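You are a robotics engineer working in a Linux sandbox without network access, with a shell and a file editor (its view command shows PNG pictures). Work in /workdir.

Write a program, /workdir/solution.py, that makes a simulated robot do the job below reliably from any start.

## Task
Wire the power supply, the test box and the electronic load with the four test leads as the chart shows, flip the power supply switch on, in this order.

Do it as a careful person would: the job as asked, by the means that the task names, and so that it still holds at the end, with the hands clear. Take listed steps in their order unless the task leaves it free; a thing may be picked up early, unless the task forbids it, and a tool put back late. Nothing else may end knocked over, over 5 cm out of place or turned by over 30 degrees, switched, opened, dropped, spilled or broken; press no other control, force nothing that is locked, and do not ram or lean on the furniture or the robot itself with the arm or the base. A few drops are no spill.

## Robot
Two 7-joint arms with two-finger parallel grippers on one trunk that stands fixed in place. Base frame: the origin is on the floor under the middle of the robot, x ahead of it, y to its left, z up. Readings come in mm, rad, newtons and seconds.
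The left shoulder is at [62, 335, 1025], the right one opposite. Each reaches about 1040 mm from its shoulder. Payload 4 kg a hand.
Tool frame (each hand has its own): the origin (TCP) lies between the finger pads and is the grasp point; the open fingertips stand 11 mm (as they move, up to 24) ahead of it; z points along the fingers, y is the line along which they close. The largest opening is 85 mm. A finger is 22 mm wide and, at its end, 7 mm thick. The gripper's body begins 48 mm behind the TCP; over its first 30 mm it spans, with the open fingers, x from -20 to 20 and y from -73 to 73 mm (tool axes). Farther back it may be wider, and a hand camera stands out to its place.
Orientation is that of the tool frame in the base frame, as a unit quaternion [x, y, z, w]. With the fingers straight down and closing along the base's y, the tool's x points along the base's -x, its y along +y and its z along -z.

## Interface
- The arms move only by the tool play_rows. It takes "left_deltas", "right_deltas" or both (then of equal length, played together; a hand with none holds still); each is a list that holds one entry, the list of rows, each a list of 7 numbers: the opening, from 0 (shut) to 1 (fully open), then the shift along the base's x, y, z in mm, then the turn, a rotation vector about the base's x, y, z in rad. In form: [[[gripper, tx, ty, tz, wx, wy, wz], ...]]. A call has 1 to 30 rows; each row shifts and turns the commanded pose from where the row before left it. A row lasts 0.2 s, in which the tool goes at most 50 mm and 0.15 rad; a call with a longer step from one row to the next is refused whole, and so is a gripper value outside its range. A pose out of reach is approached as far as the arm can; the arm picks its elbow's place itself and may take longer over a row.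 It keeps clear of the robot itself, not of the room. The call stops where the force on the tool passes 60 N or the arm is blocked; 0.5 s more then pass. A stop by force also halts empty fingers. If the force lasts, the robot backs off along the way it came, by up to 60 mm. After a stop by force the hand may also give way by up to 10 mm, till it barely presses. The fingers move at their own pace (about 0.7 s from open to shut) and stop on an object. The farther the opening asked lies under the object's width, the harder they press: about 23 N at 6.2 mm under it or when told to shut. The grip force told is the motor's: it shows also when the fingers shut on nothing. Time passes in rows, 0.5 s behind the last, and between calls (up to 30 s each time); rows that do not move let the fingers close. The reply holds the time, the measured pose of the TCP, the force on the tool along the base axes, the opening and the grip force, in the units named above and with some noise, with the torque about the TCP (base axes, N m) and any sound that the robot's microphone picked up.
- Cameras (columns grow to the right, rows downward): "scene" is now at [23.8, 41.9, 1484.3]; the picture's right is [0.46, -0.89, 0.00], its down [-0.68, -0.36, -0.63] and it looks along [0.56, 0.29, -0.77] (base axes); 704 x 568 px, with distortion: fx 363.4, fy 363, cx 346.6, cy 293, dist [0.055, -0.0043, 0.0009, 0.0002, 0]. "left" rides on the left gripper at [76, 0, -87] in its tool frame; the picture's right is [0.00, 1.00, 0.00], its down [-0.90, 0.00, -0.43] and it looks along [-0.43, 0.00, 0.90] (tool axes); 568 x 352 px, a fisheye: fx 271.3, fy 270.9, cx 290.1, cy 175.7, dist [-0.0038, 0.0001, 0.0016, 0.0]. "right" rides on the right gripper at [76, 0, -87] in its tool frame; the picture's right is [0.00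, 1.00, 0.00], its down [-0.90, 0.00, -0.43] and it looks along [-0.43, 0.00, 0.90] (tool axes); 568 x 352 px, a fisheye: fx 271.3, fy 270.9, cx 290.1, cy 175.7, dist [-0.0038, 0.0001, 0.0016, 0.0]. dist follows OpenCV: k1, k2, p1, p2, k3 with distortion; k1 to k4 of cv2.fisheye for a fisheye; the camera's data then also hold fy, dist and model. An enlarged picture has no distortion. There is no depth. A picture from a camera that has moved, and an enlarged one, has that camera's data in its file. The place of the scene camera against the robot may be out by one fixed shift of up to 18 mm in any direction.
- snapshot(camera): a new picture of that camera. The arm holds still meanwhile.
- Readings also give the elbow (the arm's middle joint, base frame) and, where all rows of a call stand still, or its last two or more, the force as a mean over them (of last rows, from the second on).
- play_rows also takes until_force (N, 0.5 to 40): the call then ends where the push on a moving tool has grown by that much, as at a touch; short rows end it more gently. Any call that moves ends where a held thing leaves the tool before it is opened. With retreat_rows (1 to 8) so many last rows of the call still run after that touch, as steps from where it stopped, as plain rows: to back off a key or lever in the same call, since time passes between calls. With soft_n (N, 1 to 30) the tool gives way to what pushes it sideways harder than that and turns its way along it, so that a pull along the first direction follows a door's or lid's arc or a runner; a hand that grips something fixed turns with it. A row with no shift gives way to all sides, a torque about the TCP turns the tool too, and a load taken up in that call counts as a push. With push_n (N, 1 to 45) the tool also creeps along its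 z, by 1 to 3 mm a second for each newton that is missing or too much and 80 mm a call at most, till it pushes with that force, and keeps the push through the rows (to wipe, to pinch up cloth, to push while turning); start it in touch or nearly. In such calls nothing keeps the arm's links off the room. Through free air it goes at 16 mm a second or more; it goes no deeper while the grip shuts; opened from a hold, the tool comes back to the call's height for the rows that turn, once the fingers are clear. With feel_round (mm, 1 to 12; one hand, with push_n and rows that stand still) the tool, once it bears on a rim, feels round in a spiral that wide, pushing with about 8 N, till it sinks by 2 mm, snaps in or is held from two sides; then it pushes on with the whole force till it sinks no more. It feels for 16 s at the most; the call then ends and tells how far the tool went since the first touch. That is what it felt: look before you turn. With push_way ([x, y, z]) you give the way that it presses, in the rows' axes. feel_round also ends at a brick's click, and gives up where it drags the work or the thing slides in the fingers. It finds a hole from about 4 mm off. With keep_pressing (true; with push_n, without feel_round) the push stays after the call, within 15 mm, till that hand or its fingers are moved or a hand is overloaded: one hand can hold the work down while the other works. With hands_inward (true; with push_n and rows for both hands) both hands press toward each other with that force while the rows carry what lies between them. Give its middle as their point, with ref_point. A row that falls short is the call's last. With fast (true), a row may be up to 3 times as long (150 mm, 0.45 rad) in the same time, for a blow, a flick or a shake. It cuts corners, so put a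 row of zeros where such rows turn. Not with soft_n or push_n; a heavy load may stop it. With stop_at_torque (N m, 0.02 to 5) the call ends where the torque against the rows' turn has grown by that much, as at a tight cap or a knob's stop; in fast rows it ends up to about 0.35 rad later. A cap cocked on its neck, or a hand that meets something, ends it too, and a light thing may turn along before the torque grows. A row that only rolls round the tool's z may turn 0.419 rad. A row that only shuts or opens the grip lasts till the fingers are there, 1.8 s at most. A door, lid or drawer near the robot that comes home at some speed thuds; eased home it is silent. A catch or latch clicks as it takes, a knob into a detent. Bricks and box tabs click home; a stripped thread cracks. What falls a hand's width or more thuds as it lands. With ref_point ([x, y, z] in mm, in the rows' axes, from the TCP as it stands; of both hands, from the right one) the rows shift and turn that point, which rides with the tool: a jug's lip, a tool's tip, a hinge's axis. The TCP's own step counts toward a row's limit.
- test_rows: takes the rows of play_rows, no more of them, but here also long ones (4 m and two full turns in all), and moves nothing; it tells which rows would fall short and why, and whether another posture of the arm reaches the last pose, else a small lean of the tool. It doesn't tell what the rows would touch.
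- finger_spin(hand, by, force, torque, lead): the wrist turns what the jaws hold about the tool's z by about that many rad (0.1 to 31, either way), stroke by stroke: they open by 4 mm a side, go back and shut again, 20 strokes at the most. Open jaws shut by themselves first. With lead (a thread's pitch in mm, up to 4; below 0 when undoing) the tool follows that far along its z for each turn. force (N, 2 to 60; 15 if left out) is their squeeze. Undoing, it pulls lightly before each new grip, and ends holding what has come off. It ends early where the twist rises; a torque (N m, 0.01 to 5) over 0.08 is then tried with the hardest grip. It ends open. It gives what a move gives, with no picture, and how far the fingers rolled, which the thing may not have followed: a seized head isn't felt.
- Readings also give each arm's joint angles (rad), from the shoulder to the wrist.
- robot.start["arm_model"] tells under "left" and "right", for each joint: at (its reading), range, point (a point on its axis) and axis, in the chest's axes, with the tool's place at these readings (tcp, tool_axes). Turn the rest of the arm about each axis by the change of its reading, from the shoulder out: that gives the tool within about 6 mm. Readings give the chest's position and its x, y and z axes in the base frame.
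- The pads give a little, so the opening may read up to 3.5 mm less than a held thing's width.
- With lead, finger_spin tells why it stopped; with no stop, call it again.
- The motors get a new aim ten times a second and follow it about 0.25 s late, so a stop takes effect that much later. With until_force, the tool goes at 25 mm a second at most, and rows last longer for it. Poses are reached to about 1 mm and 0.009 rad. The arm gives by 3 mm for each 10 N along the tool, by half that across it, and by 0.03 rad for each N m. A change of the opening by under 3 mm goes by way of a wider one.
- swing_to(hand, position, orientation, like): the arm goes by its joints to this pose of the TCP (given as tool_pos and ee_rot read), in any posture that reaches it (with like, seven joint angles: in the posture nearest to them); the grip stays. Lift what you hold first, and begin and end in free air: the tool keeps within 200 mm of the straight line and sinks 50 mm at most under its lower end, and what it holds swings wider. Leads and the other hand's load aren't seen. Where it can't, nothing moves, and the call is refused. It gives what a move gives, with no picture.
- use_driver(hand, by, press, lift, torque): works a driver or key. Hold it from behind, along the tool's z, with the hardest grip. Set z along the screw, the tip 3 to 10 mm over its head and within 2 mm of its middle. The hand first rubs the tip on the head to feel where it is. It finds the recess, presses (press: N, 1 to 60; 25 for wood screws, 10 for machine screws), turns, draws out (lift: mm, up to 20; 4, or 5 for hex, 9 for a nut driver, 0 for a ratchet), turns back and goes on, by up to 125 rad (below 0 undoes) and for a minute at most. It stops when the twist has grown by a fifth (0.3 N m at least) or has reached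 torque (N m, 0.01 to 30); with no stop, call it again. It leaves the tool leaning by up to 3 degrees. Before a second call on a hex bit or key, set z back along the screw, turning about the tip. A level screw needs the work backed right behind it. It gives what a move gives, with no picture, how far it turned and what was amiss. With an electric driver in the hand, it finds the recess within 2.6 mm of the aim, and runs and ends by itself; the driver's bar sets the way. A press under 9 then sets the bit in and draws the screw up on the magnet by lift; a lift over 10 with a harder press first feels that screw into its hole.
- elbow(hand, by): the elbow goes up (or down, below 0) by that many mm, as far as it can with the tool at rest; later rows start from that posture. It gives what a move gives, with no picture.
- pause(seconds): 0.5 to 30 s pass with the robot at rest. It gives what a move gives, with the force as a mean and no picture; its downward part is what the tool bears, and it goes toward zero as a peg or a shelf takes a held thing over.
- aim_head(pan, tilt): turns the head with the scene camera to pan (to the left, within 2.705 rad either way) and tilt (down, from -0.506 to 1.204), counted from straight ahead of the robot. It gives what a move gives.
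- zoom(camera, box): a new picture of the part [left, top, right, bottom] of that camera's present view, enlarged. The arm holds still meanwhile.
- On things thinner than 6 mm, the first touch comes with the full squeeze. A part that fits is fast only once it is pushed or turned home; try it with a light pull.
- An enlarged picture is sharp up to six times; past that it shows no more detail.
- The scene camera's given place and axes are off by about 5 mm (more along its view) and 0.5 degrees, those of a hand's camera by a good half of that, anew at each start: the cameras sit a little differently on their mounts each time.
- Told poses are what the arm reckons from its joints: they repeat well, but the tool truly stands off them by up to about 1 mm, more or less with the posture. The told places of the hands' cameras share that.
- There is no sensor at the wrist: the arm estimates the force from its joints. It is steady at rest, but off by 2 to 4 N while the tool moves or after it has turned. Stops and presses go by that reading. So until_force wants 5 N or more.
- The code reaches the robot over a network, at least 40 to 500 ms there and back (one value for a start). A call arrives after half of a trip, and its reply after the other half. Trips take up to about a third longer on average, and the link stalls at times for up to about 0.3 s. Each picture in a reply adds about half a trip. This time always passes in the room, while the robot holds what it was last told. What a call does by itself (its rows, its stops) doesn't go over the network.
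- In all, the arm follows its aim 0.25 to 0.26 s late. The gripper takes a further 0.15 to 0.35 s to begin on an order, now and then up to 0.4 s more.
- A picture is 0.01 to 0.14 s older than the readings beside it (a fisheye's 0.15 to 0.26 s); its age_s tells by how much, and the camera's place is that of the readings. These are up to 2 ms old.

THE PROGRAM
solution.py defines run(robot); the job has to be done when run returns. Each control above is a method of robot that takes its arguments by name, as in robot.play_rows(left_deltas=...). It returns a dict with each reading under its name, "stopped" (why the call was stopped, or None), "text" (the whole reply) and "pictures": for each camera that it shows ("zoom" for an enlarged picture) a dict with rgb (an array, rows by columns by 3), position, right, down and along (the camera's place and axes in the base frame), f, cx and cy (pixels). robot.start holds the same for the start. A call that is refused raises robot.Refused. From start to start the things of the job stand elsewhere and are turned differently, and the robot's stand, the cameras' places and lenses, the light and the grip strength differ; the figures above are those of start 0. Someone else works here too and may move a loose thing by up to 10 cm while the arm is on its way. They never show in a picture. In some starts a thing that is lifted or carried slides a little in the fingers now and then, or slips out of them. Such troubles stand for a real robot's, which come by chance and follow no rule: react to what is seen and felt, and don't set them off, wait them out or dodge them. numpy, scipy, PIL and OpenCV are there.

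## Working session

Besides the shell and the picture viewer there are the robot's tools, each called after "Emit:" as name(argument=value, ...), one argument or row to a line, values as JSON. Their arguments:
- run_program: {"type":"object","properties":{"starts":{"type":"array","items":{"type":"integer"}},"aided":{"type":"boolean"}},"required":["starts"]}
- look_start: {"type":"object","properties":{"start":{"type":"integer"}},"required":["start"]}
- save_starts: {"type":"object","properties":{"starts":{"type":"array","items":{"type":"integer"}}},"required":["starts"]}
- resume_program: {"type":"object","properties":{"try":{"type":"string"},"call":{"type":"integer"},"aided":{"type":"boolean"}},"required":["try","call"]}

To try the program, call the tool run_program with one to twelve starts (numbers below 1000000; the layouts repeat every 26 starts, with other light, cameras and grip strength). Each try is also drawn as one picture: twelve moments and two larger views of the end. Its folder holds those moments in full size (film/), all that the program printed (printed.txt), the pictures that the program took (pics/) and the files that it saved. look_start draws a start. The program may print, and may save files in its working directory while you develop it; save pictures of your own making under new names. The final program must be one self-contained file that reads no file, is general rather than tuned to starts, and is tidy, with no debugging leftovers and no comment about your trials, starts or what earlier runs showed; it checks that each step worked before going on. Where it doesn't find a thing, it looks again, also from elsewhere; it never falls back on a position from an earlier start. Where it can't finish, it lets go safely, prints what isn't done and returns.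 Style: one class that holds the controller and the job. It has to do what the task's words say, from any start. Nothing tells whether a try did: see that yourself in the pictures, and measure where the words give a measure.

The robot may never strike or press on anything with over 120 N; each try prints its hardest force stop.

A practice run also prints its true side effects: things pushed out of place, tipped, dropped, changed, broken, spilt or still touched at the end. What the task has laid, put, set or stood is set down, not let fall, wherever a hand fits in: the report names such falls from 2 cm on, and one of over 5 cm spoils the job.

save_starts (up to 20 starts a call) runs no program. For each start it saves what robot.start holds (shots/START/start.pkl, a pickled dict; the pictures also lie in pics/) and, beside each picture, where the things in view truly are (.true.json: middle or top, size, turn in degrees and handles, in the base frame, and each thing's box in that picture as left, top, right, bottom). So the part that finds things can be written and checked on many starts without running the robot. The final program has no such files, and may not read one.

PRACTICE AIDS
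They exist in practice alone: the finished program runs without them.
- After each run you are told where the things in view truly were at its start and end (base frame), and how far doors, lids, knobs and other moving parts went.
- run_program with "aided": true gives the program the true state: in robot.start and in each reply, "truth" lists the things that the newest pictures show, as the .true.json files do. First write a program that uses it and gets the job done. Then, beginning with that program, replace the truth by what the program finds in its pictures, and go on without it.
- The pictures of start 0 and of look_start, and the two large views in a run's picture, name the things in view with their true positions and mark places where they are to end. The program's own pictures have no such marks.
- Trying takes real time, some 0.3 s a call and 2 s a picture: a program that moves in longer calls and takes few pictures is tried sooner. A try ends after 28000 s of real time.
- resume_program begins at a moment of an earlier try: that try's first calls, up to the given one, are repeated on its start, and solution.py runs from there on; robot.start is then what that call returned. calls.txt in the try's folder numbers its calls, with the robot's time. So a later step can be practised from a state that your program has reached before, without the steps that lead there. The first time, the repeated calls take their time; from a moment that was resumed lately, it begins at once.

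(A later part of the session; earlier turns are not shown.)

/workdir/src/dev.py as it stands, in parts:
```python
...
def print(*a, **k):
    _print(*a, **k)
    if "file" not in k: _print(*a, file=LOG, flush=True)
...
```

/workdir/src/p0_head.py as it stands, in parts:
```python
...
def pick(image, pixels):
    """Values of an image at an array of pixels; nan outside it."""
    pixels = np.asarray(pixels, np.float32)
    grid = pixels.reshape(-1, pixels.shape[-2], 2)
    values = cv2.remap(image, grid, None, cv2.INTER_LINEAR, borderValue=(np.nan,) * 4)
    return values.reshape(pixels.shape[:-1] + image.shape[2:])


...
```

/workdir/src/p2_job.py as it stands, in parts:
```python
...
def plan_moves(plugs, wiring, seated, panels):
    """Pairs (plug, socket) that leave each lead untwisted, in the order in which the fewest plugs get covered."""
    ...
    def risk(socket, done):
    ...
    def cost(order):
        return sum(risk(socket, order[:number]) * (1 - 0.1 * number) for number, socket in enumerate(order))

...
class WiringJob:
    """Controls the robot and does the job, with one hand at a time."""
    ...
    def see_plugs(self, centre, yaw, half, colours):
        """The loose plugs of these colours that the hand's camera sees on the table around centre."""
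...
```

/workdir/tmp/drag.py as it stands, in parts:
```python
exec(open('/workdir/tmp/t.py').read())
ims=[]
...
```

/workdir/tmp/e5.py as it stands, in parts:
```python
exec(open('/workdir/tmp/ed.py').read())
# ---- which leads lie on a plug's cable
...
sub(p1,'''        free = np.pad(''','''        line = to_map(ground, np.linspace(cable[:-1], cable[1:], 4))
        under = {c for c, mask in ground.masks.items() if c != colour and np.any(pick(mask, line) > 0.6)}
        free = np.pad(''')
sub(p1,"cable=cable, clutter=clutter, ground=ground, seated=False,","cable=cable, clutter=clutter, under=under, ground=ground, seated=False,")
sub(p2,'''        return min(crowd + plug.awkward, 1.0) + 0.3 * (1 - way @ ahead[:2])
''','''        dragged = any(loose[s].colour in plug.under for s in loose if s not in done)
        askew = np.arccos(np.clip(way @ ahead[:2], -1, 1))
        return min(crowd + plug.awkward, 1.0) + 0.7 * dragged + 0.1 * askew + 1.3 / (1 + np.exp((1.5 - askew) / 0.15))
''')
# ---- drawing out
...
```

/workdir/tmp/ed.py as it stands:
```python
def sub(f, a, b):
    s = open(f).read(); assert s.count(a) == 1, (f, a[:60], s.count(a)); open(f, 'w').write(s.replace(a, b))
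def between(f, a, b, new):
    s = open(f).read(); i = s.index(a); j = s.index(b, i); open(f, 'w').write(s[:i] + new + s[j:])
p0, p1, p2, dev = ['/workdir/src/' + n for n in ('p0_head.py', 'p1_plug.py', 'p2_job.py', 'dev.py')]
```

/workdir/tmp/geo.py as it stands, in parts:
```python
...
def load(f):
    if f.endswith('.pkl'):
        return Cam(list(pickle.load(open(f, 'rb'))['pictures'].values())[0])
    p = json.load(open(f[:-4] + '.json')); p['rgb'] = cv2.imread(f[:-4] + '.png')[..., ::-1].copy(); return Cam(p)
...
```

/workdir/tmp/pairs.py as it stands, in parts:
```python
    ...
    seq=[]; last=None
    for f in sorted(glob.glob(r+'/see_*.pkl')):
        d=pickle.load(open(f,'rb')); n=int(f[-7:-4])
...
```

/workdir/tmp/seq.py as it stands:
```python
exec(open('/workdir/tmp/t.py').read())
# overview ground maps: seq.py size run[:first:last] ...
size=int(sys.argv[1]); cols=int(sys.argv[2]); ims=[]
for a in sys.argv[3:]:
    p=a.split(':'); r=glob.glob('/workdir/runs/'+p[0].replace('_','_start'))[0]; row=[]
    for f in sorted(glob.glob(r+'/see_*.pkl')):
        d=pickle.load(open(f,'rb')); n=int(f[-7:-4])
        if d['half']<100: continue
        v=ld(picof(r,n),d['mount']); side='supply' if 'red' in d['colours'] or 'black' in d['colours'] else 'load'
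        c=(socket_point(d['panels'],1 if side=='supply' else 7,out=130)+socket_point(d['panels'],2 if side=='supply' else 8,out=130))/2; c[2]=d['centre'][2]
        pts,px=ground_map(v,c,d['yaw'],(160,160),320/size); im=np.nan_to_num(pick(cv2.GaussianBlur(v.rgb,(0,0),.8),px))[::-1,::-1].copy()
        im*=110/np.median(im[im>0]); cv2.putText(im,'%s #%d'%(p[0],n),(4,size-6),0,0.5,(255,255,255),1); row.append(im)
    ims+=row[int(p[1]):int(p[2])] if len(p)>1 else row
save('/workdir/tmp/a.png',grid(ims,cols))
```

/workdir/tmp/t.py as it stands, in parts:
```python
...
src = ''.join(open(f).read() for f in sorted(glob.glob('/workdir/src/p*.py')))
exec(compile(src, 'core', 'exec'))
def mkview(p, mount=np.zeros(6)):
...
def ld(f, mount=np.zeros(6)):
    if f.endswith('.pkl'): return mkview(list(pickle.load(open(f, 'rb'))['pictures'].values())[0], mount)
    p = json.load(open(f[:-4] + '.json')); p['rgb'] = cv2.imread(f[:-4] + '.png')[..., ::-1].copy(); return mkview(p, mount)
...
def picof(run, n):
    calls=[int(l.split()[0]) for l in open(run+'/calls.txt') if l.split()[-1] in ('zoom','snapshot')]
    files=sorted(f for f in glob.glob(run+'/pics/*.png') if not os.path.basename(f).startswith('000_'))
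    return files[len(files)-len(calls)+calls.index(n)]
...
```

View /workdir/tmp/a.png

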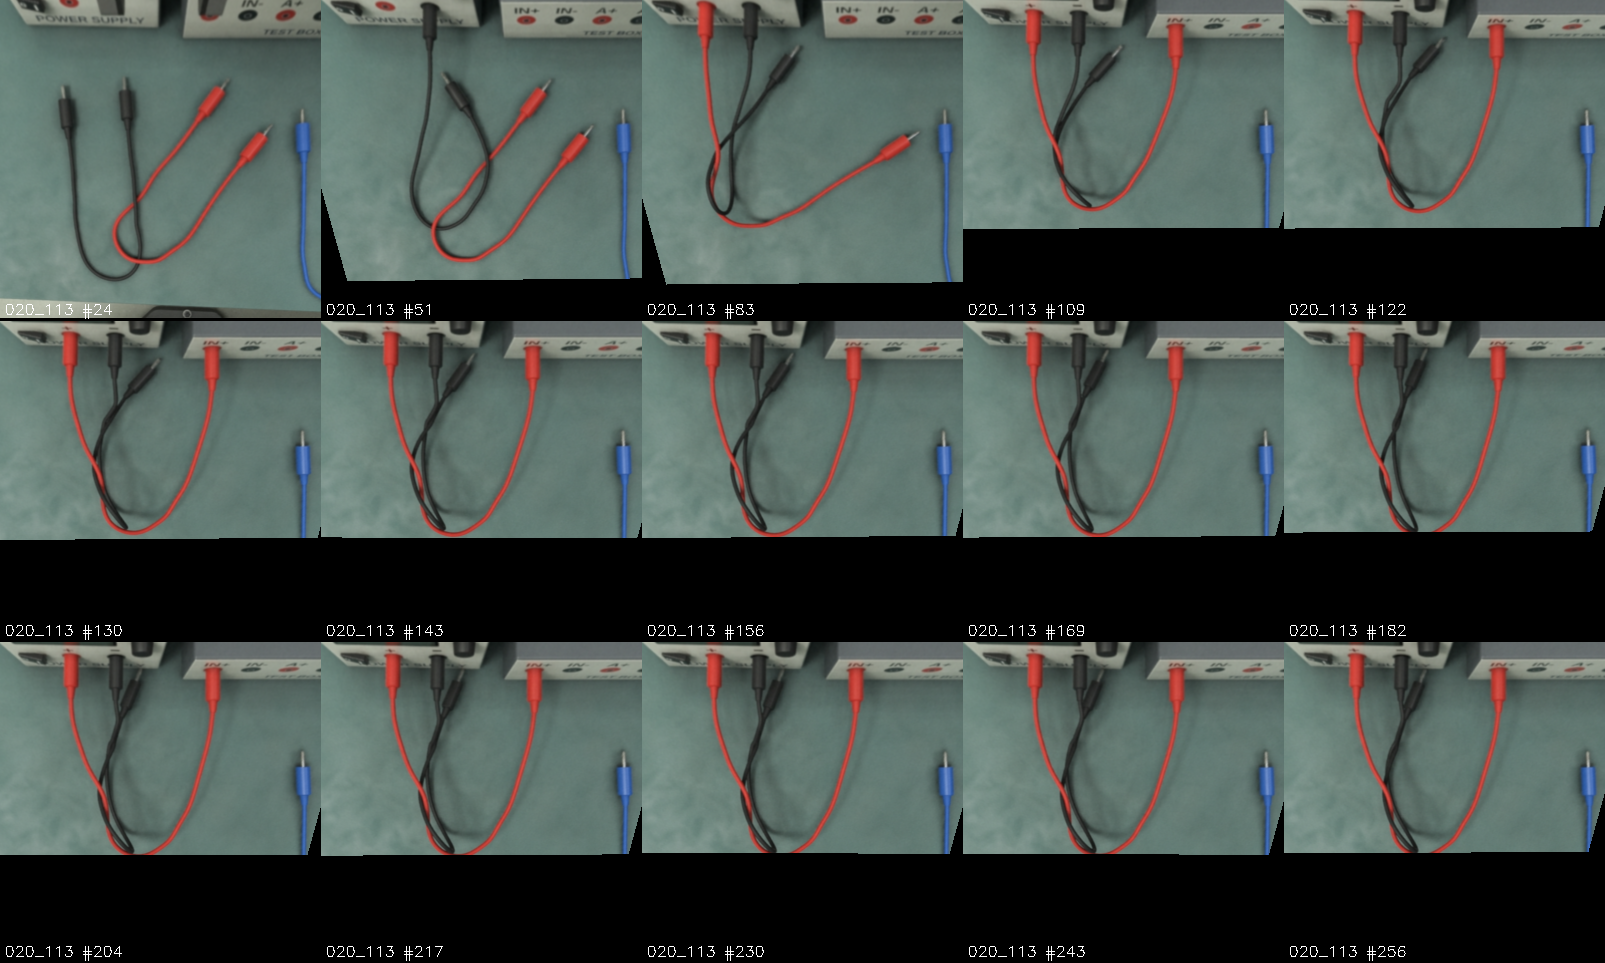

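```bash
cd /workdir && grep -n "SHORT\|flipped" runs/020_start130/log.txt | cut -c1-400; sed -n 1,200p runs/020_start113/log.txt | grep -n "plan\|see\|black\|red" | head -50 | cut -c1-170; python3 - <<'E'
import pickle,numpy as np
np.set_printoptions(precision=2,suppress=True,linewidth=200)
d=pickle.load(open('/workdir/shots/0/start.pkl','rb'))
for h in('left','right'):
    print(h); 
    for k,v in d['arm_model'][h].items(): print(' ',k,np.array(v).tolist())
E
```

```text
6:[#8 t18 l] flipped [-2.6  0.4 -2.   2.  -2.6 -1.  -0.4]
110:   #138 SHORT left hand out of reach, approached as far as the arm can: row 4 (row 4: joint 7 at its end (1 is at the shoulder); short by 12.0 mm and 0.017 rad) [ 0.5  1.4  2.   1.3 -1.6  1.8 -3.1] [ 0.5  0.1  0.   1.8 -0.   1.2  2.6]
112:   #140 SHORT left hand out of reach, approached as far as the arm can: row 1 (row 1: joint 7 at its end (1 is at the shoulder); short by 12.0 mm and 0.105 rad) [ 0.5  1.4  2.   1.3 -1.6  1.8 -3.1] [ 0.5  0.1  0.   1.8 -0.   1.2  2.6]
114:   #142 SHORT left hand out of reach, approached as far as the arm can: row 3 (row 3: joint 7 at its end (1 is at the shoulder); short by 6.0 mm and 0.052 rad) [ 0.7  1.5  2.1  1.6 -1.6  1.7 -3.1] [ 0.5  0.1  0.   1.8 -0.   1.2  2.6]
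118:   #146 SHORT left hand out of reach, approached as far as the arm can: row 4 (row 4: joint 7 at its end (1 is at the shoulder); short by 19.0 mm and 0.07 rad) [ 0.6  1.4  1.8  1.2 -1.5  1.5 -3.1] [ 0.5  0.1  0.   1.8 -0.   1.2  2.6]
119:   #147 SHORT left hand out of reach, approached as far as the arm can: row 1 (row 1: joint 7 at its end (1 is at the shoulder); short by 24.0 mm and 0.087 rad) [ 0.6  1.4  1.8  1.2 -1.5  1.5 -3.1] [ 0.5  0.1  0.   1.8 -0.   1.2  2.6]
1:[#6 t5 r] bench {'red': [0, 2], 'black': [1, 3], 'yellow': [6, 9], 'blue': [7, 8]}
23:[#24 t38 l] see [545.1  96.4 745.9] 165
24:      red 0.94 [572.9  -5.5] -36 {}    err [-0.8 -0.6 -0.1] 0 tilt 90
25:      red 0.93 [616.3  39.4] -34 {}    err [-1.8 -0.6 -0.1] 0 tilt 90
26:      black 0.91 [611.3 132.4] 7 {}   {'red'} err [-1.7 -0.8 -1.1] 0 tilt 89
27:      black 0.88 [599.9 192.5] 9 {}    err [-2.2 -0.9 -0.1] 0 tilt 90
28:      plan [1, 0, 2, 3]
29:[#24 t38 l] PICK black [599.9 192.5]
30:[#27 t42 l] see [586.1 190.3 745.9] 50
31:      black 0.88 [601.4 193.6] 9 {}    err [-0.5 -0.1 -0.1] 0 tilt 90
44:[#51 t75 l] see [587.9  60.3 745.9] 165
45:      red 0.93 [572.7  -5.8] -36 {}    err [-0.8 -1.  -0.1] 0 tilt 90
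46:      red 0.93 [615.9  38.3] -35 {}    err [-1.2 -0.1 -1.1] 0 tilt 90
47:      black 0.81 [619.1 129. ] 36 {}   {'red'} err [-0.9  0.1 -1.1] 0 tilt 88
48:      plan [0, 2, 3]
49:[#51 t75 l] PICK red [615.9  38.3]
50:[#54 t78 l] see [604.4  46.3 745.9] 50
51:      red 0.93 [617.1  37.9] -34 {}    err [-0.   0.2 -1.1] 1 tilt 90
68:[#83 t117 l] see [584.6  61.6 745.9] 165
69:      red 0.93 [570.2  -8. ] -54 {}    err [-0.1 -0.2 -1.1] 0 tilt 90
70:      black 0.90 [646.9 112.2] -33 {} AWK HEMMED {'red'} err [-20.8   0.1  -1.1] -177 tilt 88
71:      plan [2, 3]
72:[#83 t117 l] PICK red [570.2  -8. ]
73:[#86 t121 l] see [562.    3.4 745.9] 50
74:      red 0.92 [570.6  -7.3] -54 {}    err [-0.4  0.5 -1.1] 0 tilt 90
87:[#109 t155 l] see [635.2 119.8 745.9] 165
88:      black 0.88 [648.9 111.7] -37 {'black': 3} AWK HEMMED {'red'} err [-22.5  -0.1  -1.1] -177 tilt 90
89:      plan [3]
90:[#109 t155 l] DRAW black [648.9 111.7]
96:[#122 t176 l] see [637.7 120.2 745.9] 165
97:      black 0.86 [657.9 109.4] -37 {'black': 2} AWK HEMMED {'red'} err [-22.5  -2.1  -2.1] -166 tilt 82
98:      plan [3]
99:[#122 t176 l] DRAW black [657.9 109.4]
104:[#130 t188 l] see [646.7 117.9 745.9] 165
105:      black 0.87 [658.4 109.8] -38 {'black': 1} AWK HEMMED {'red'} err [-22.4  -3.2  -2.1] -165 tilt 83
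106:      plan [3]
107:[#130 t188 l] DRAW black [658.4 109.8]
113:[#143 t208 l] see [647.4 118.5 745.9] 165
114:      black 0.88 [661.5 115.4] -32 {'black': 5} AWK HEMMED {'red'} err [-22.3  -3.8  -2.1] -165 tilt 81
115:      plan [3]
116:[#143 t208 l] DRAW black [661.5 115.4]
122:[#156 t229 l] see [649.6 122.7 745.9] 165
123:      black 0.89 [661.5 117.3] -31 {'black': 6} AWK HEMMED {'red'} err [-21.7  -3.1  -2.1] -164 tilt 81
124:      plan [3]
125:[#156 t229 l] DRAW black [661.5 117.3]
131:[#169 t249 l] see [649.5 124.5 745.9] 165
132:      black 0.84 [664.5 122.1] -24 {'black': 7} AWK HEMMED {'red'} err [-22.9  -3.6  -2.1] -164 tilt 81
133:      plan [3]
134:[#169 t249 l] DRAW black [664.5 122.1]
140:[#182 t269 l] see [651.7 127.7 745.9] 165
left
  at [0.43878, 0.13003, 0.83584, 1.52105, -0.09652, 1.53188, -2.74505]
  range [[-3.05433, 3.05433], [-2.19911, 2.19911], [-3.05433, 3.05433], [0.03491, 2.53073], [-3.05433, 3.05433], [-2.04204, 2.04204], [-3.05433, 3.05433]]
  point [[60.0, 330.0, -128.4], [62.3, 334.9, 0.0], [89.7, 329.1, 208.6], [116.8, 311.6, 416.6], [311.3, 386.2, 408.2], [409.0, 426.9, 404.2], [409.3, 426.9, 236.7]]
  axis [[0.0, 0.0, -1.0], [0.4248, 0.9053, 0.0], [0.1173, -0.0551, 0.9916], [-0.3812, 0.9195, 0.0962], [0.9217, 0.386, -0.0375], [-0.3863, 0.9224, -0.0001], [0.0014, 0.0005, -1.0]]
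  slides [False, False, False, False, False, False, False]
  tcp [409.5, 426.9, 94.7]
  tool_axes [[-1.0, 0.0, -0.0014], [0.0, 1.0, 0.0005], [0.0014, 0.0005, -1.0]]
right
  at [0.90059, 0.47106, 0.00995, 1.30952, -0.00367, 1.35787, 2.2506]
  range [[-3.05433, 3.05433], [-2.19911, 2.19911], [-3.05433, 3.05433], [0.03491, 2.53073], [-3.05433, 3.05433], [-2.04204, 2.04204], [-3.05433, 3.05433]]
  point [[60.0, -330.0, -128.4], [64.2, -333.3, 0.0], [128.5, -262.5, 187.5], [182.9, -183.7, 374.9], [306.1, -21.1, 331.5], [371.1, 59.5, 309.5], [371.4, 60.0, 142.0]]
  axis [[0.0, 0.0, 1.0], [-0.7837, 0.6212, 0.0], [-0.2819, -0.3556, -0.8911], [-0.7781, 0.6281, -0.0045], [-0.6151, -0.7605, 0.2081], [-0.7777, 0.6287, -0.001], [-0.0028, -0.0019, 1.0]]
  slides [False, False, False, False, False, False, False]
  tcp [371.8, 60.2, 0.0]
  tool_axes [[-1.0, 0.0001, -0.0028], [0.0001, 1.0, 0.0019], [0.0028, 0.0019, -1.0]]
```

```bash
cd /workdir && sed -n 87,150p runs/020_start113/log.txt | cut -c1-170; sed -n 108,125p runs/020_start113/calls.txt | cut -c1-200; ls runs/020_start113/film | head -30
```

```text
[#109 t155 l] see [635.2 119.8 745.9] 165
      black 0.88 [648.9 111.7] -37 {'black': 3} AWK HEMMED {'red'} err [-22.5  -0.1  -1.1] -177 tilt 90
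      plan [3]
[#109 t155 l] DRAW black [648.9 111.7]
      grip at 51 yaw -35 shift [-32.7 -14.5   0. ] turn 6
[#114 t165 l] grip 0.0 -> 3.7 42.0 [609.3 143.  765.6] [3.  0.6 1.9]
   #116 stopped in row 4 (left hand): touch
      guarded [607.  142.3 773. ] [2.8 0.8 0.2]
[#118 t171 l] grip 14.0 -> 14.3 0.1 [608.3 142.5 768.1] [ 0.2 -0.1  0. ]
[#122 t176 l] see [637.7 120.2 745.9] 165
      black 0.86 [657.9 109.4] -37 {'black': 2} AWK HEMMED {'red'} err [-22.5  -2.1  -2.1] -166 tilt 82
      plan [3]
[#122 t176 l] DRAW black [657.9 109.4]
      grip at 51 yaw -32 shift [-48.7 -13.8   0. ] turn 15
   #125 stopped in row 9 (left hand): touch
      guarded [618.1 139.  796.5] [ 0.  -0.5  3.4]
[#126 t184 l] grip 14.0 -> 14.3 0.1 [617.9 139.1 796.5] [ 0.6 -0.5  3.3]
[#130 t188 l] see [646.7 117.9 745.9] 165
      black 0.87 [658.4 109.8] -38 {'black': 1} AWK HEMMED {'red'} err [-22.4  -3.2  -2.1] -165 tilt 83
      plan [3]
[#130 t188 l] DRAW black [658.4 109.8]
      grip at 63 yaw -32 shift [-57.4 -29.4   0. ] turn 26
[#135 t198 l] grip 0.0 -> 3.1 41.6 [607.8 147.7 764.2] [ 0.3 -0.1  0.1]
   #137 stopped in row 4 (left hand): touch
      guarded [604.5 145.9 771.7] [3.5 0.  0.2]
[#139 t204 l] grip 14.0 -> 13.9 0.0 [602.9 145.7 765.1] [-0.1  0.4  1.1]
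[#143 t208 l] see [647.4 118.5 745.9] 165
      black 0.88 [661.5 115.4] -32 {'black': 5} AWK HEMMED {'red'} err [-22.3  -3.8  -2.1] -165 tilt 81
      plan [3]
[#143 t208 l] DRAW black [661.5 115.4]
      grip at 63 yaw -29 shift [-48.7 -13.8   0. ] turn 0
[#148 t218 l] grip 0.0 -> 2.7 41.8 [607.5 147.8 764.1] [ 0.3 -0.7  0.1]
   #150 stopped in row 4 (left hand): touch
      guarded [604.9 146.6 772.1] [3.2 0.5 0.8]
[#152 t224 l] grip 14.0 -> 13.9 0.0 [604.1 146.  765.1] [-0.3 -0.3 -0.2]
[#156 t229 l] see [649.6 122.7 745.9] 165
      black 0.89 [661.5 117.3] -31 {'black': 6} AWK HEMMED {'red'} err [-21.7  -3.1  -2.1] -164 tilt 81
      plan [3]
[#156 t229 l] DRAW black [661.5 117.3]
      grip at 63 yaw -24 shift [-73.8 -36.6   0. ] turn 19
[#161 t238 l] grip 0.0 -> 2.7 42.0 [605.9 148.5 763.9] [-1.2 -0.4 -0.7]
   #163 stopped in row 5 (left hand): touch
      guarded [602.4 146.1 771.9] [ 2.7 -1.9  0.4]
[#165 t244 l] grip 14.0 -> 13.9 0.1 [601.7 145.6 765.1] [ 0.5  1.2 -0.3]
[#169 t249 l] see [649.5 124.5 745.9] 165
      black 0.84 [664.5 122.1] -24 {'black': 7} AWK HEMMED {'red'} err [-22.9  -3.6  -2.1] -164 tilt 81
      plan [3]
[#169 t249 l] DRAW black [664.5 122.1]
      grip at 59 yaw -21 shift [-57.1 -21.4   0. ] turn 15
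[#174 t259 l] grip 0.0 -> 3.1 41.9 [610.2 144.7 764.2] [-0.1  0.5 -0.1]
   #176 stopped in row 4 (left hand): touch
      guarded [607.6 143.2 771.7] [2.1 0.1 0.2]
[#178 t264 l] grip 14.0 -> 14.3 0.1 [607.  143.6 765. ] [ 0.4 -1.1  0.7]
[#182 t269 l] see [651.7 127.7 745.9] 165
      black 0.81 [665.4 123.3] -20 {'black': 8} AWK HEMMED  err [-23.6  -1.9  -2.1] -165 tilt 81
      plan [3]
[#182 t269 l] DRAW black [665.4 123.3]
      grip at 55 yaw -18 shift [-49.1 -21.8   0. ] turn 0
[#187 t279 l] grip 0.0 -> 2.7 41.4 [614. 142. 764.] [1.  0.4 0.1]
   #189 stopped in row 4 (left hand): touch
      guarded [612.8 140.8 771.5] [ 2.1  0.6 -0.6]
[#191 t285 l] grip 14.0 -> 13.6 0.0 [612.  141.4 764.9] [-0.1  0.1  1. ]
Trying again: the black plug cannot be picked up.
[#193 t288 l] grip 21.0 -> 20.7 0.1 [611.  140.9 815.1] [ 1.9 -0.9 -2.5]
108 154.7 s play_rows
109 154.8 s zoom
110 157.1 s play_rows
111 158.3 s play_rows
112 161.1 s play_rows
113 162.7 s play_rows
114 164.9 s play_rows
115 165.9 s play_rows
116 167.3 s play_rows
117 168.5 s play_rows
118 171.3 s play_rows
119 172.9 s play_rows
120 174.2 s play_rows
121 176.0 s play_rows
122 176.1 s zoom
123 178.4 s play_rows
124 179.6 s play_rows
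125 182.1 s play_rows
00_0s.png
01_29s.png
02_52s.png
03_91s.png
04_117s.png
05_149s.png
06_185s.png
07_231s.png
08_290s.png
09_397s.png
10_491s.png
11_575s.png
```

```bash
cd /workdir && grep -n "flipped" runs/020_*/log.txt runs/019_*/log.txt | cut -c1-120; sed -n 1,22p runs/020_start130/log.txt | cut -c1-150; sed -n 100,125p runs/020_start130/log.txt | cut -c1-150
```

```text
runs/020_start107/log.txt:6:[#8 t23 l] flipped [-2.   0.5 -2.   2.  -2.6 -1.  -0.2]
runs/020_start107/log.txt:110:[#140 t247 r] flipped [-1.9  0.5 -2.   2.  -2.6 -1.  -0.3]
runs/020_start109/log.txt:6:[#8 t18 l] flipped [-1.8  0.4 -2.   2.1 -2.6 -1.  -0.5]
runs/020_start109/log.txt:110:[#138 t199 r] flipped [-1.9  0.5 -2.   2.1 -2.6 -1.  -0.3]
runs/020_start112/log.txt:6:[#8 t19 l] flipped [-1.8  0.4 -2.   2.1 -2.6 -1.  -0.5]
runs/020_start112/log.txt:110:[#140 t215 r] flipped [-1.9  0.5 -2.   2.  -2.6 -1.  -0.3]
runs/020_start113/log.txt:6:[#8 t17 l] flipped [-1.8  0.4 -2.   2.1 -2.6 -1.  -0.5]
runs/020_start115/log.txt:6:[#8 t21 l] flipped [-1.8  0.4 -2.   2.1 -2.6 -1.  -0.5]
runs/020_start115/log.txt:111:[#140 t244 r] flipped [-1.9  0.5 -2.   2.  -2.6 -1.  -0.3]
runs/020_start118/log.txt:6:[#8 t25 l] flipped [-1.8  0.5 -2.   2.1 -2.6 -1.  -0.4]
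runs/020_start118/log.txt:110:[#139 t260 r] flipped [-1.9  0.5 -2.   2.1 -2.6 -1.  -0.3]
runs/020_start119/log.txt:6:[#8 t22 l] flipped [-1.9  0.5 -2.   2.1 -2.6 -1.  -0.4]
runs/020_start119/log.txt:114:[#144 t241 r] flipped [-1.8  0.5 -2.   2.  -2.6 -1.  -0.3]
runs/020_start120/log.txt:6:[#8 t18 l] flipped [-1.8  0.5 -2.   2.1 -2.6 -1.  -0.4]
runs/020_start120/log.txt:109:[#138 t196 r] flipped [-1.9  0.5 -2.   2.  -2.6 -1.  -0.3]
runs/020_start121/log.txt:6:[#8 t20 l] flipped [-1.9  0.5 -1.9  2.  -2.6 -1.  -0.2]
runs/020_start121/log.txt:115:[#150 t234 r] flipped [-1.9  0.5 -2.   2.1 -2.6 -1.  -0.3]
runs/020_start122/log.txt:6:[#8 t21 l] flipped [-1.9  0.5 -2.   2.  -2.6 -1.  -0.3]
runs/020_start122/log.txt:106:[#140 t219 r] flipped [-1.9  0.5 -2.   2.  -2.6 -1.  -0.3]
runs/020_start124/log.txt:6:[#8 t22 l] flipped [-2.   0.5 -1.9  2.  -2.6 -1.  -0.1]
runs/020_start124/log.txt:147:[#183 t342 r] flipped [-1.9  0.5 -2.   2.  -2.6 -1.  -0.3]
runs/020_start130/log.txt:6:[#8 t18 l] flipped [-2.6  0.4 -2.   2.  -2.6 -1.  -0.4]
runs/019_start105/log.txt:5:[#8 t18 l] flipped [-1.8  0.5 -2.   2.1 -2.6 -1.  -0.4]
runs/019_start105/log.txt:109:[#140 t206 r] flipped [-1.9  0.5 -2.   2.1 -2.6 -1.  -0.3]
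runs/019_start106/log.txt:5:[#8 t20 l] flipped [-1.9  0.5 -2.   2.  -2.6 -1.  -0.2]
runs/019_start106/log.txt:108:[#141 t233 r] flipped [-1.9  0.5 -2.   2.1 -2.6 -1.  -0.3]
runs/019_start108/log.txt:5:[#8 t19 l] flipped [-1.7  0.4 -2.   2.1 -2.6 -1.  -0.5]
runs/019_start108/log.txt:109:[#141 t220 r] flipped [-1.9  0.5 -2.   2.  -2.6 -1.  -0.3]
runs/019_start110/log.txt:5:[#8 t18 l] flipped [-1.9  0.5 -2.   2.1 -2.6 -1.  -0.3]
runs/019_start110/log.txt:108:[#141 t206 r] flipped [-1.9  0.5 -2.   2.1 -2.6 -1.  -0.3]
runs/019_start111/log.txt:5:[#8 t20 l] flipped [-1.9  0.5 -2.   2.1 -2.6 -1.  -0.3]
runs/019_start111/log.txt:108:[#141 t204 r] flipped [-1.9  0.5 -2.   2.  -2.6 -1.  -0.3]
runs/019_start114/log.txt:5:[#8 t18 l] flipped [-1.7  0.4 -2.   2.1 -2.6 -1.  -0.5]
runs/019_start114/log.txt:107:[#142 t207 r] flipped [-1.9  0.5 -2.   2.1 -2.6 -1.  -0.3]
runs/019_start115/log.txt:5:[#8 t21 l] flipped [-1.8  0.4 -2.   2.1 -2.6 -1.  -0.5]
runs/019_start115/log.txt:108:[#141 t243 r] flipped [-1.9  0.5 -2.   2.1 -2.6 -1.  -0.3]
runs/019_start116/log.txt:5:[#8 t17 l] flipped [-1.7  0.4 -2.   2.1 -2.6 -1.  -0.6]
runs/019_start116/log.txt:127:[#169 t258 r] flipped [-1.9  0.5 -2.   2.1 -2.6 -1.  -0.3]
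runs/019_start117/log.txt:5:[#8 t19 l] flipped [-1.9  0.5 -2.   2.1 -2.6 -1.  -0.3]
runs/019_start117/log.txt:108:[#138 t203 r] flipped [-1.9  0.5 -2.   2.  -2.6 -1.  -0.3]
runs/019_start124/log.txt:5:[#8 t22 l] flipped [-2.   0.5 -1.9  2.  -2.6 -1.  -0.1]
runs/019_start124/log.txt:158:[#216 t402 r] flipped [-1.9  0.5 -2.   2.1 -2.6 -1.  -0.3]
runs/019_start126/log.txt:5:[#8 t17 l] flipped [-1.8  0.4 -2.   2.1 -2.6 -1.  -0.4]
runs/019_start126/log.txt:115:[#154 t219 r] flipped [-1.8  0.5 -2.   2.1 -2.6 -1.  -0.3]
runs/019_start130/log.txt:5:[#8 t17 l] flipped [-2.6  0.4 -2.   2.1 -2.6 -1.  -0.4]
[#6 t4 r] bench {'red': [0, 2], 'black': [1, 3], 'yellow': [6, 9], 'blue': [7, 8]}
    supply [490.9 641.  798.5] 43.9
    box [572.6 538.6 798.5] 45.0
    load [755.5 359.8 798.5] 43.2
[#6 t4 r] WIRE supply
[#8 t18 l] flipped [-2.6  0.4 -2.   2.  -2.6 -1.  -0.4]
[#10 t21 l] box
    supply [495.5 630.5 783.3] 43.9 err [1.1 6.  1.3] -0.1
    box [577.2 528.1 783.3] 45.0 err [1.7 5.4 1.3] 0.0
    load [760.1 349.3 783.3] 43.2 err [2.  5.  1.3] 0.2
  sighted [0, 1, 2, 3, 4, 5]
  sighted [1, 2, 3, 4, 5]
  sighted [0, 1, 2, 3, 4, 5, 6]
  sighted [0, 1, 2, 3, 4, 5]
calib n 24 z 780.8 mount [-4.7 -1.5  0.3] [ 0.1 -0.1 -0.1] misfit 0.12
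   #21 stopped in row 9 (left hand): touch
      guarded [531.  627.8 870.3] [-1.6  0.3  2.3]
calib n 24 z 781.8 mount [-4.9 -0.6 -0.3] [ 0.1 -0.1 -0.2] misfit 0.16
[#22 t36 l] survey supply
    supply [498.7 625.7 781.8] 43.7 err [ 0.   0.3 -0.2] -0.3
    box [580.1 523.1 781.8] 45.0 err [ 0.1 -0.1 -0.2] -0.0
    load [763.  344.4 781.8] 43.2 err [ 0.8 -0.5 -0.2] 0.2
[#129 t180 l] SOCKET 0 gap 0.4 q 0.73 true [ 1.1 -0.  -0.2] 91
      track 0.3 [ 0.2 -0.4  0. ]
[#131 t182 l] SOCKET 0 gap 0.4 q 0.73 true [ 1.  -0.5 -0.2] 91
      track 0.3 [0.2 0.2 0. ]
[#133 t184 l] SOCKET 1 gap -0.0 q 0.74 true [ 1.  -0.2 -0.2] 90
      track 0.3 [-0.3  0.2  0. ]
[#135 t186 l] SOCKET 2 gap 0.2 q 0.73 true [ 0.9  0.1 -0.2] 90
      track 0.3 [-0.1  0.1  0. ]
[#137 t188 l] SOCKET 3 gap -0.0 q 0.74 true [ 0.2 -0.5 -0.2] 90
[#137 t188 l] WIRE load
   #138 SHORT left hand out of reach, approached as far as the arm can: row 4 (row 4: joint 7 at its end (1 is at the shoulder); short by 12.0 mm and 
  sighted [4, 5, 6, 7, 8, 9]
   #140 SHORT left hand out of reach, approached as far as the arm can: row 1 (row 1: joint 7 at its end (1 is at the shoulder); short by 12.0 mm and 
  sighted [4, 5, 6, 7, 8, 9]
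   #142 SHORT left hand out of reach, approached as far as the arm can: row 3 (row 3: joint 7 at its end (1 is at the shoulder); short by 6.0 mm and 0
  sighted [4, 5, 6, 7, 8, 9]
  sighted [4, 5, 6, 7, 8, 9]
calib n 24 z 778.8 mount [-6.2 -1.8  2.8] [ 0.1  0.  -0.2] misfit 0.10
   #146 SHORT left hand out of reach, approached as far as the arm can: row 4 (row 4: joint 7 at its end (1 is at the shoulder); short by 19.0 mm and 
   #147 SHORT left hand out of reach, approached as far as the arm can: row 1 (row 1: joint 7 at its end (1 is at the shoulder); short by 24.0 mm and 
Not done: the left hand cannot get to [796. 346. 897.]. The supply is not switched on. Sockets without their plug: box B+, box B-, load -, load +.
[#148 t200 l] grip 21.0 -> 21.7 0.0 [750.5 360.1 905.4] [ 1.2 -0.5  0.2]
end [#150 t204 l] [0, 1, 2, 3] real 448
```

```bash
cd /workdir && cp -r src tmp/src_v4 && cat > tmp/plan.py <<'E'
exec(open('/workdir/tmp/t.py').read().replace("exec(compile(src","src=src.replace('    return [(loose[socket], socket) for socket in min(itertools.permutations(loose), key=cost)]','    return [(o,round(float(cost(o)),2),[round(float(risk(s,o[:i])),2) for i,s in enumerate(o)]) for o in sorted(itertools.permutations(loose), key=cost)[:NB]], {s:p.under for s,p in loose.items() if p.under}')\nexec(compile(src"))
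W={'red': [0, 2], 'black': [1, 3], 'yellow': [6, 9], 'blue': [7, 8]}
done=set(); NB=int(sys.argv[1]); only=[int(a) for a in sys.argv[2:]]; out=[]
for r in sorted(glob.glob('/workdir/runs/019_*')+glob.glob('/workdir/runs/02*_*'))[::-1]:
    for f in sorted(glob.glob(r+'/see_*.pkl')):
        d=pickle.load(open(f,'rb')); key=(int(r.split('start')[1])%26,tuple(sorted(d['colours'])))
        if only and key[0] not in only: continue
        if d['half']<100 or len(key[1])<2 or key in done or any(set(W[c])&d['seated'] for c in key[1]): continue
        try: v=ld(picof(r,int(f[-7:-4])),d['mount'])
        except Exception: continue
        job=WiringJob.__new__(WiringJob); job.panels=d['panels']; job.seated=d['seated']; job.heading=d['panels']['box'].yaw; job.look=lambda *a:v
        P=job.see_plugs(d['centre'],d['yaw'],165,d['colours'])
        if len(P)==4:
            done.add(key); o,u=plan_moves(P,W,d['seated'],d['panels']); out.append((key[0],' '.join(''.join(map(str,a))+' %s %s'%(c,k) for a,c,k in o),u or ''))
for o in sorted(out,key=lambda o:o[:2]): print(*o)
E
python3 tmp/plan.py 1 > tmp/plan_a.txt; cat tmp/plan_a.txt
```

```text
0 2310 0.66 [0.0, 0.04, 0.07, 0.81] {2: {'blue'}}
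1 2310 0.1 [0.0, 0.06, 0.04, 0.02] 
1 9687 0.41 [0.06, 0.03, 0.01, 0.45] 
2 0231 0.71 [0.03, 0.07, 0.09, 0.78] 
2 7689 0.23 [0.05, 0.0, 0.11, 0.12] 
3 2310 0.5 [0.03, 0.35, 0.05, 0.18] 
3 9768 0.96 [0.01, 0.26, 0.0, 1.02] 
4 1023 0.15 [0.02, 0.01, 0.05, 0.12] 
4 9687 1.32 [0.0, 0.04, 0.65, 1.09] 
5 1023 0.15 [0.03, 0.0, 0.1, 0.06] 
5 6897 0.29 [0.01, 0.06, 0.1, 0.2] 
6 2310 0.65 [0.03, 0.01, 0.07, 0.78] 
6 9876 0.11 [0.02, 0.03, 0.02, 0.06] 
7 2130 0.41 [0.01, 0.01, 0.05, 0.5] 
7 7698 0.63 [0.02, 0.14, 0.03, 0.65] {9: {'black'}}
8 1023 0.41 [0.04, 0.28, 0.06, 0.11] 
8 7689 0.18 [0.0, 0.07, 0.11, 0.04] {6: {'black'}, 9: {'black'}}
9 1023 0.83 [0.01, 0.07, 0.12, 0.94] {3: {'red'}}
10 2310 0.12 [0.01, 0.03, 0.09, 0.03] 
10 9768 0.06 [0.0, 0.01, 0.01, 0.06] 
11 3021 0.69 [0.0, 0.37, 0.36, 0.08] 
11 7698 0.53 [0.0, 0.06, 0.05, 0.61] {9: {'black'}}
12 1023 0.54 [0.02, 0.01, 0.05, 0.67] 
12 7689 0.24 [0.04, 0.02, 0.13, 0.12] 
13 2310 0.1 [0.01, 0.02, 0.08, 0.03] 
13 9678 1.0 [0.06, 0.08, 0.05, 1.19] {7: {'yellow'}, 8: {'yellow'}}
14 2310 0.14 [0.0, 0.05, 0.05, 0.08] 
14 7689 0.38 [0.0, 0.02, 0.37, 0.09] 
15 2310 0.19 [0.04, 0.02, 0.05, 0.12] 
15 9867 0.14 [0.02, 0.04, 0.02, 0.1] {7: {'black'}}
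16 1023 0.14 [0.02, 0.03, 0.09, 0.04] 
16 7968 0.22 [0.01, 0.02, 0.04, 0.22] 
17 1023 0.86 [0.06, 0.06, 0.04, 1.01] 
17 6987 0.59 [0.05, 0.13, 0.2, 0.37] 
18 3102 0.78 [0.03, 0.06, 0.02, 0.97] 
18 6897 0.48 [0.05, 0.24, 0.2, 0.08] 
20 2310 1.27 [0.04, 0.71, 0.07, 0.76] {0: {'black'}, 3: {'red'}}
20 6987 0.71 [0.05, 0.07, 0.6, 0.17] 
22 1023 0.29 [0.06, 0.01, 0.07, 0.25] 
22 9867 0.33 [0.02, 0.06, 0.04, 0.32] 
```

```bash
cd /workdir && python3 tmp/seq.py 320 5 020_124:0:8 020_115:4:11
```

```text
(no output)
```

View /workdir/tmp/a.png

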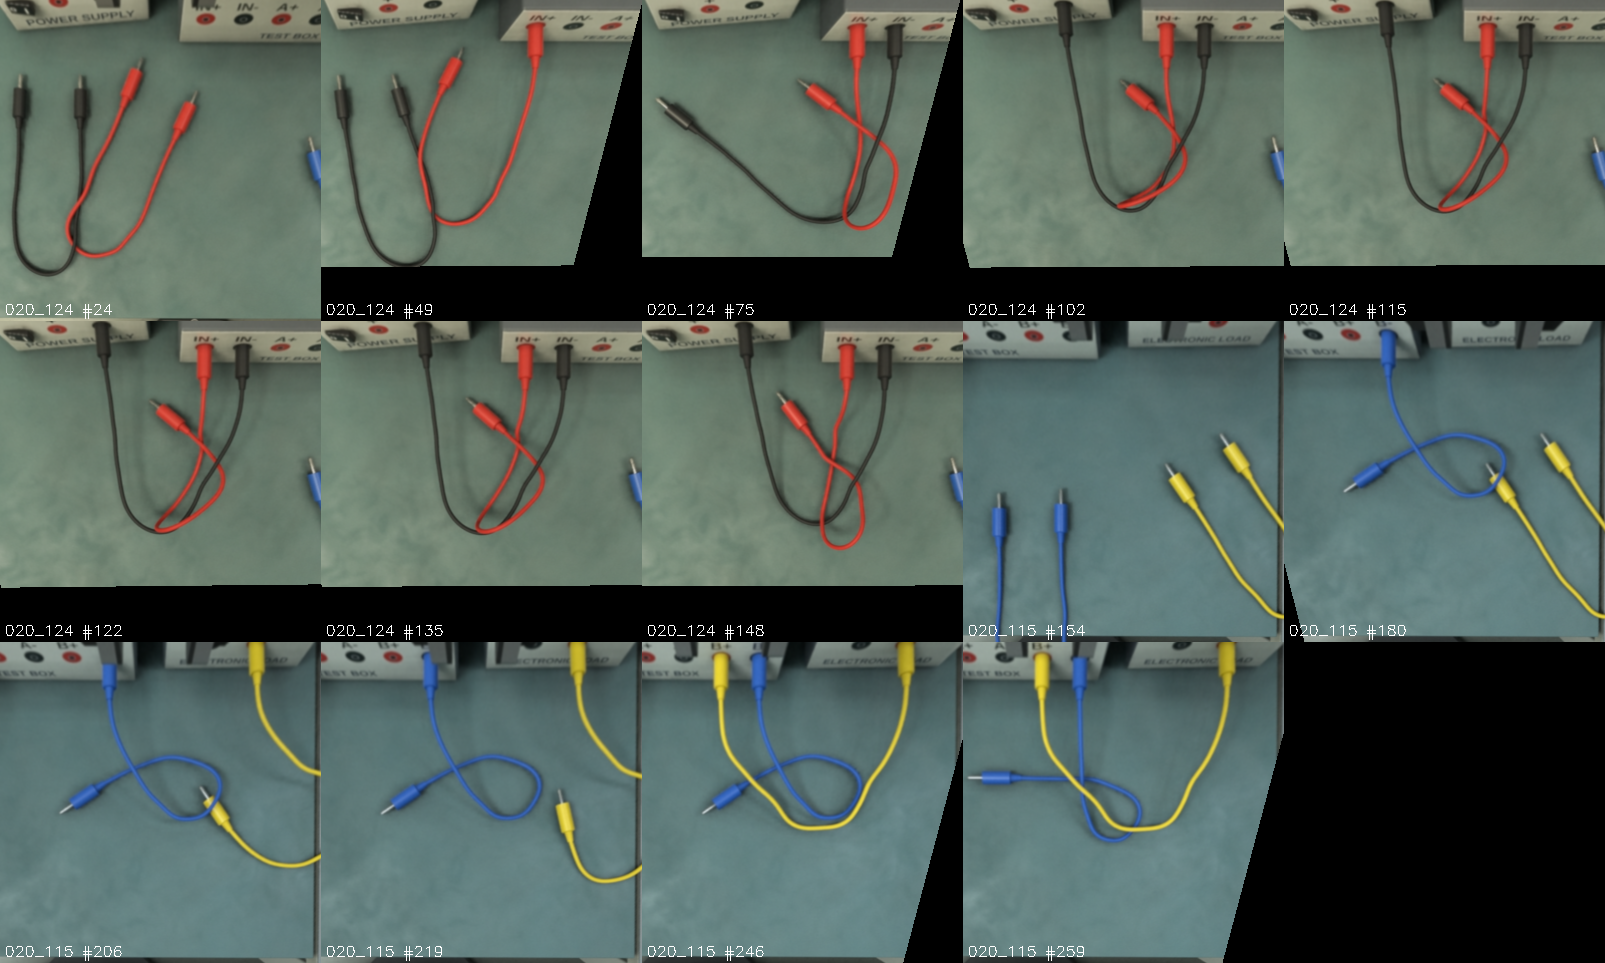

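```bash
cd /workdir && cat > tmp/e6.py <<'E'
exec(open('/workdir/tmp/ed.py').read())
sub(p1, """        under = {c for c, mask in ground.masks.items() if c != colour and np.any(pick(mask, line) > 0.6)}
""", """        hidden = pick(ground.masks[colour], line) < 0.2
        under = {c for c, mask in ground.masks.items() if np.any(hidden & (pick(mask, line) > 0.8))}
""")
sub(p2, """        dragged = any(loose[s].colour in plug.under for s in loose if s not in done)
""", """        above = set().union(*(p.under for p in plugs if p.colour == plug.colour))
        dragged = any(loose[s].colour in above for s in loose if s not in done)
""")
E
python3 tmp/e6.py && python3 tmp/plan.py 1 > tmp/plan_b.txt; diff tmp/plan_a.txt tmp/plan_b.txt; python3 tmp/plan.py 4 9 11 13 20
```

```text
18c18
< 9 1023 0.83 [0.01, 0.07, 0.12, 0.94] {3: {'red'}}
---
> 9 0231 0.91 [0.07, 0.12, 0.01, 1.03] {3: {'red'}}
37c37
< 20 2310 1.27 [0.04, 0.71, 0.07, 0.76] {0: {'black'}, 3: {'red'}}
---
> 20 2301 0.76 [0.04, 0.71, 0.02, 0.08] {3: {'red'}}
9 0231 0.91 [0.07, 0.12, 0.01, 1.03] 0213 1.47 [0.07, 0.12, 0.78, 0.94] 1023 1.53 [0.71, 0.07, 0.12, 0.94] 2031 1.8 [0.07, 1.1, 0.01, 1.03] {3: {'red'}}
11 3021 0.69 [0.0, 0.37, 0.36, 0.08] 3102 0.75 [0.0, 0.07, 0.35, 0.57] 3012 0.8 [0.0, 0.37, 0.09, 0.57] 2310 0.83 [0.02, 0.0, 0.07, 1.08] 
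11 7698 0.53 [0.0, 0.06, 0.05, 0.61] 6798 0.54 [0.06, 0.01, 0.05, 0.61] 6987 0.54 [0.06, 0.05, 0.41, 0.14] 6978 0.54 [0.06, 0.05, 0.0, 0.61] {9: {'black'}}
13 2310 0.1 [0.01, 0.02, 0.08, 0.03] 3102 0.45 [0.01, 0.08, 0.02, 0.51] 2301 0.52 [0.01, 0.02, 0.01, 0.7] 3210 0.56 [0.01, 0.52, 0.08, 0.03] 
13 9678 1.0 [0.06, 0.08, 0.05, 1.19] 9687 1.02 [0.06, 0.08, 1.03, 0.1] 6978 1.06 [0.04, 0.16, 0.05, 1.19] 6987 1.08 [0.04, 0.16, 1.03, 0.1] {7: {'yellow'}, 8: {'yellow'}}
20 2301 0.76 [0.04, 0.71, 0.02, 0.08] 3201 0.84 [0.7, 0.07, 0.02, 0.08] 3021 0.85 [0.7, 0.04, 0.08, 0.08] 2013 0.87 [0.04, 0.02, 0.0, 1.14] {3: {'red'}}
20 6987 0.71 [0.05, 0.07, 0.6, 0.17] 9687 0.74 [0.05, 0.11, 0.6, 0.17] 9867 0.74 [0.05, 0.03, 0.69, 0.17] 7698 0.87 [0.03, 0.06, 0.07, 1.05] 
```

```bash
cd /workdir && cat > tmp/e7.py <<'E'
exec(open('/workdir/tmp/ed.py').read())
sub(p2, """        return min(crowd + plug.awkward, 1.0) + 0.7 * dragged + 0.1 * askew + 1.3 / (1 + np.exp((1.5 - askew) / 0.15))
""", """        backward = 1 / (1 + np.exp((1.35 - askew) / 0.15))
        return min(crowd + plug.awkward, 1.0) + 1.3 * (dragged + backward) + 0.1 * askew
""")
E
python3 tmp/e7.py && python3 tmp/plan.py 1 > tmp/plan_c.txt; paste <(cut -d' ' -f1-3 tmp/plan_a.txt) <(cut -d'{' -f1 tmp/plan_c.txt) | awk '$2!=$5'
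```

```text
9 1023 0.83	9 0231 0.97 [0.08, 0.17, 0.01, 1.04] 
13 9678 1.0	13 9687 1.04 [0.06, 0.08, 1.03, 0.12] 
20 2310 1.27	20 2031 0.91 [0.05, 0.02, 0.97, 0.09] 
```

```bash
cd /workdir && python3 tmp/plan.py 8 11 | tr ']' '\n'; cat tmp/rod4.py | head -60
```

```text
11 3021 0.7 [0.0, 0.37, 0.37, 0.09
 3102 0.76 [0.0, 0.08, 0.36, 0.58
 3012 0.82 [0.0, 0.37, 0.1, 0.58
 2310 0.85 [0.02, 0.0, 0.08, 1.09
 1023 0.87 [0.0, 0.02, 0.08, 1.12
 0123 0.87 [0.02, 0.0, 0.08, 1.12
 3210 0.88 [0.0, 0.06, 0.08, 1.09
 0213 0.88 [0.02, 0.08, 0.0, 1.12
 
11 7698 0.54 [0.0, 0.07, 0.06, 0.61
 6798 0.55 [0.07, 0.01, 0.06, 0.61
 6978 0.55 [0.07, 0.06, 0.0, 0.61
 7968 0.57 [0.0, 0.07, 0.09, 0.61
 9768 0.58 [0.07, 0.0, 0.09, 0.61
 9678 0.58 [0.07, 0.09, 0.0, 0.61
 6987 0.59 [0.07, 0.06, 0.41, 0.2
 9687 0.62 [0.07, 0.09, 0.41, 0.2
 {9: {'black'}}
import warnings; warnings.simplefilter('ignore')
exec(open('/workdir/tmp/t.py').read())
W={'red': [0, 2], 'black': [1, 3], 'yellow': [6, 9], 'blue': [7, 8]}
PAIRS=pickle.load(open('/workdir/tmp/pairs.pkl','rb'))
def solve(ends,before=None,L=328,bend=150,k=5,fr=0.0,kp=1.0):
    count=20; link=(L-8*sum(e[2] for e in ends))/count; lengths=np.r_[38,[link]*count,38]
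    relaxed=np.pi*np.clip((np.arange(count+2)-(count+1)/2)*link/bend+0.5,0,1)
    yaws=np.array([e[1] for e in ends]); firm=[100 if e[2] else k for e in ends]; stay=[1 if e[2] else kp for e in ends]
    def points(x): return x[:2]-np.cumsum(np.r_[[[0,0]],lengths[:,None]*np.c_[np.cos(x[2:]+relaxed),np.sin(x[2:]+relaxed)]],0)
    def strain(x):
        p=points(x); r=[12*np.diff(x[2:]),(p[0]-ends[0][0])*stay[0],(p[-1]-ends[1][0])*stay[1],(x[[2,-1]]-yaws)*firm]
        if before is not None: r.append(fr*(p-before[1])[4:-4].ravel())
        return np.concatenate(r)
    x=least_squares(strain,np.r_[ends[0][0],np.linspace(*yaws,count+2)] if before is None else before[0],x_scale=np.r_[30,30,np.ones(count+2)],ftol=1e-4).x
    return x,points(x)
def predict(c,s,A,B,steps=0,**kw):
    h=A['panels']['box'].yaw; L=sorted(A['P'][c],key=lambda p:p.front@np.cross(sum(q.way for q in A['P'][c]),UP)); e0=[];e1=[]; loose=None
    for i,so in enumerate(W[c]):
        S=(socket_point(B['panels'],so)[:2],B['panels'][SOCKETS[so][0]].yaw,1)
        if so in A['seated']: e0.append(S); e1.append(S)
        else:
            p=L[min(i,len(L)-1)]; P=(p.front[:2],h+wrap(p.yaw-h),0); e0.append(P); e1.append(S if so==s else P)
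            if so!=s: loose=i
    if not steps: st=solve(e1,**kw)
    else:
        st=solve(e0,**{**kw,'k':100,'kp':1}); i=W[c].index(s); T=e1[i]; mid=T[0]-85*np.array([np.cos(T[1]),np.sin(T[1])])
        for pos in list(np.linspace(e0[i][0],mid,steps+1)[1:])+[T[0]]:
            e=list(e1); e[i]=(pos,T[1],1); st=solve(e,st,**kw)
    N=st[1]; g=B['g']; P=np.linspace(N[1:-2],N[2:-1],3).reshape(-1,2); d=pick(g.dist[c],to_map(g,np.c_[P,0*P[:,0]+g.corner[2]]))
    return N,np.nanmean(d),(np.degrees(wrap(st[0][[2,-1]][loose]-B['P'][c][0].yaw)) if loose is not None else np.nan)
U=[p for p in PAIRS if len(p[3]['P'][p[0]])==1 and p[2]['name'][:3]=='019']
def ev(kw):
    t=time.time(); R=np.array([predict(*p,**kw)[1:] for p in U]); y=abs(R[:,1])
    return '%s dist %s yaw %s bad %s %.0fms'%(kw,np.nanpercentile(R[:,0],[50,80]),np.nanpercentile(y,[50,80]),[(p[3]['name'][4:],round(e)) for p,e in zip(U,R[:,1]) if abs(e)>35],(time.time()-t)/len(U)*1e3)
if __name__=='__main__':
    from multiprocessing import Pool
    print(len(U))
    for r in Pool(2).map(ev,[{},dict(steps=2),dict(steps=2,fr=0.005),dict(steps=2,fr=0.01),dict(steps=2,fr=0.02),dict(steps=2,fr=0.01,k=2),dict(steps=2,fr=0.02,k=2),dict(steps=2,fr=0.01,k=2,kp=0.1),dict(steps=1,fr=0.01,k=3)]): print(r)
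```

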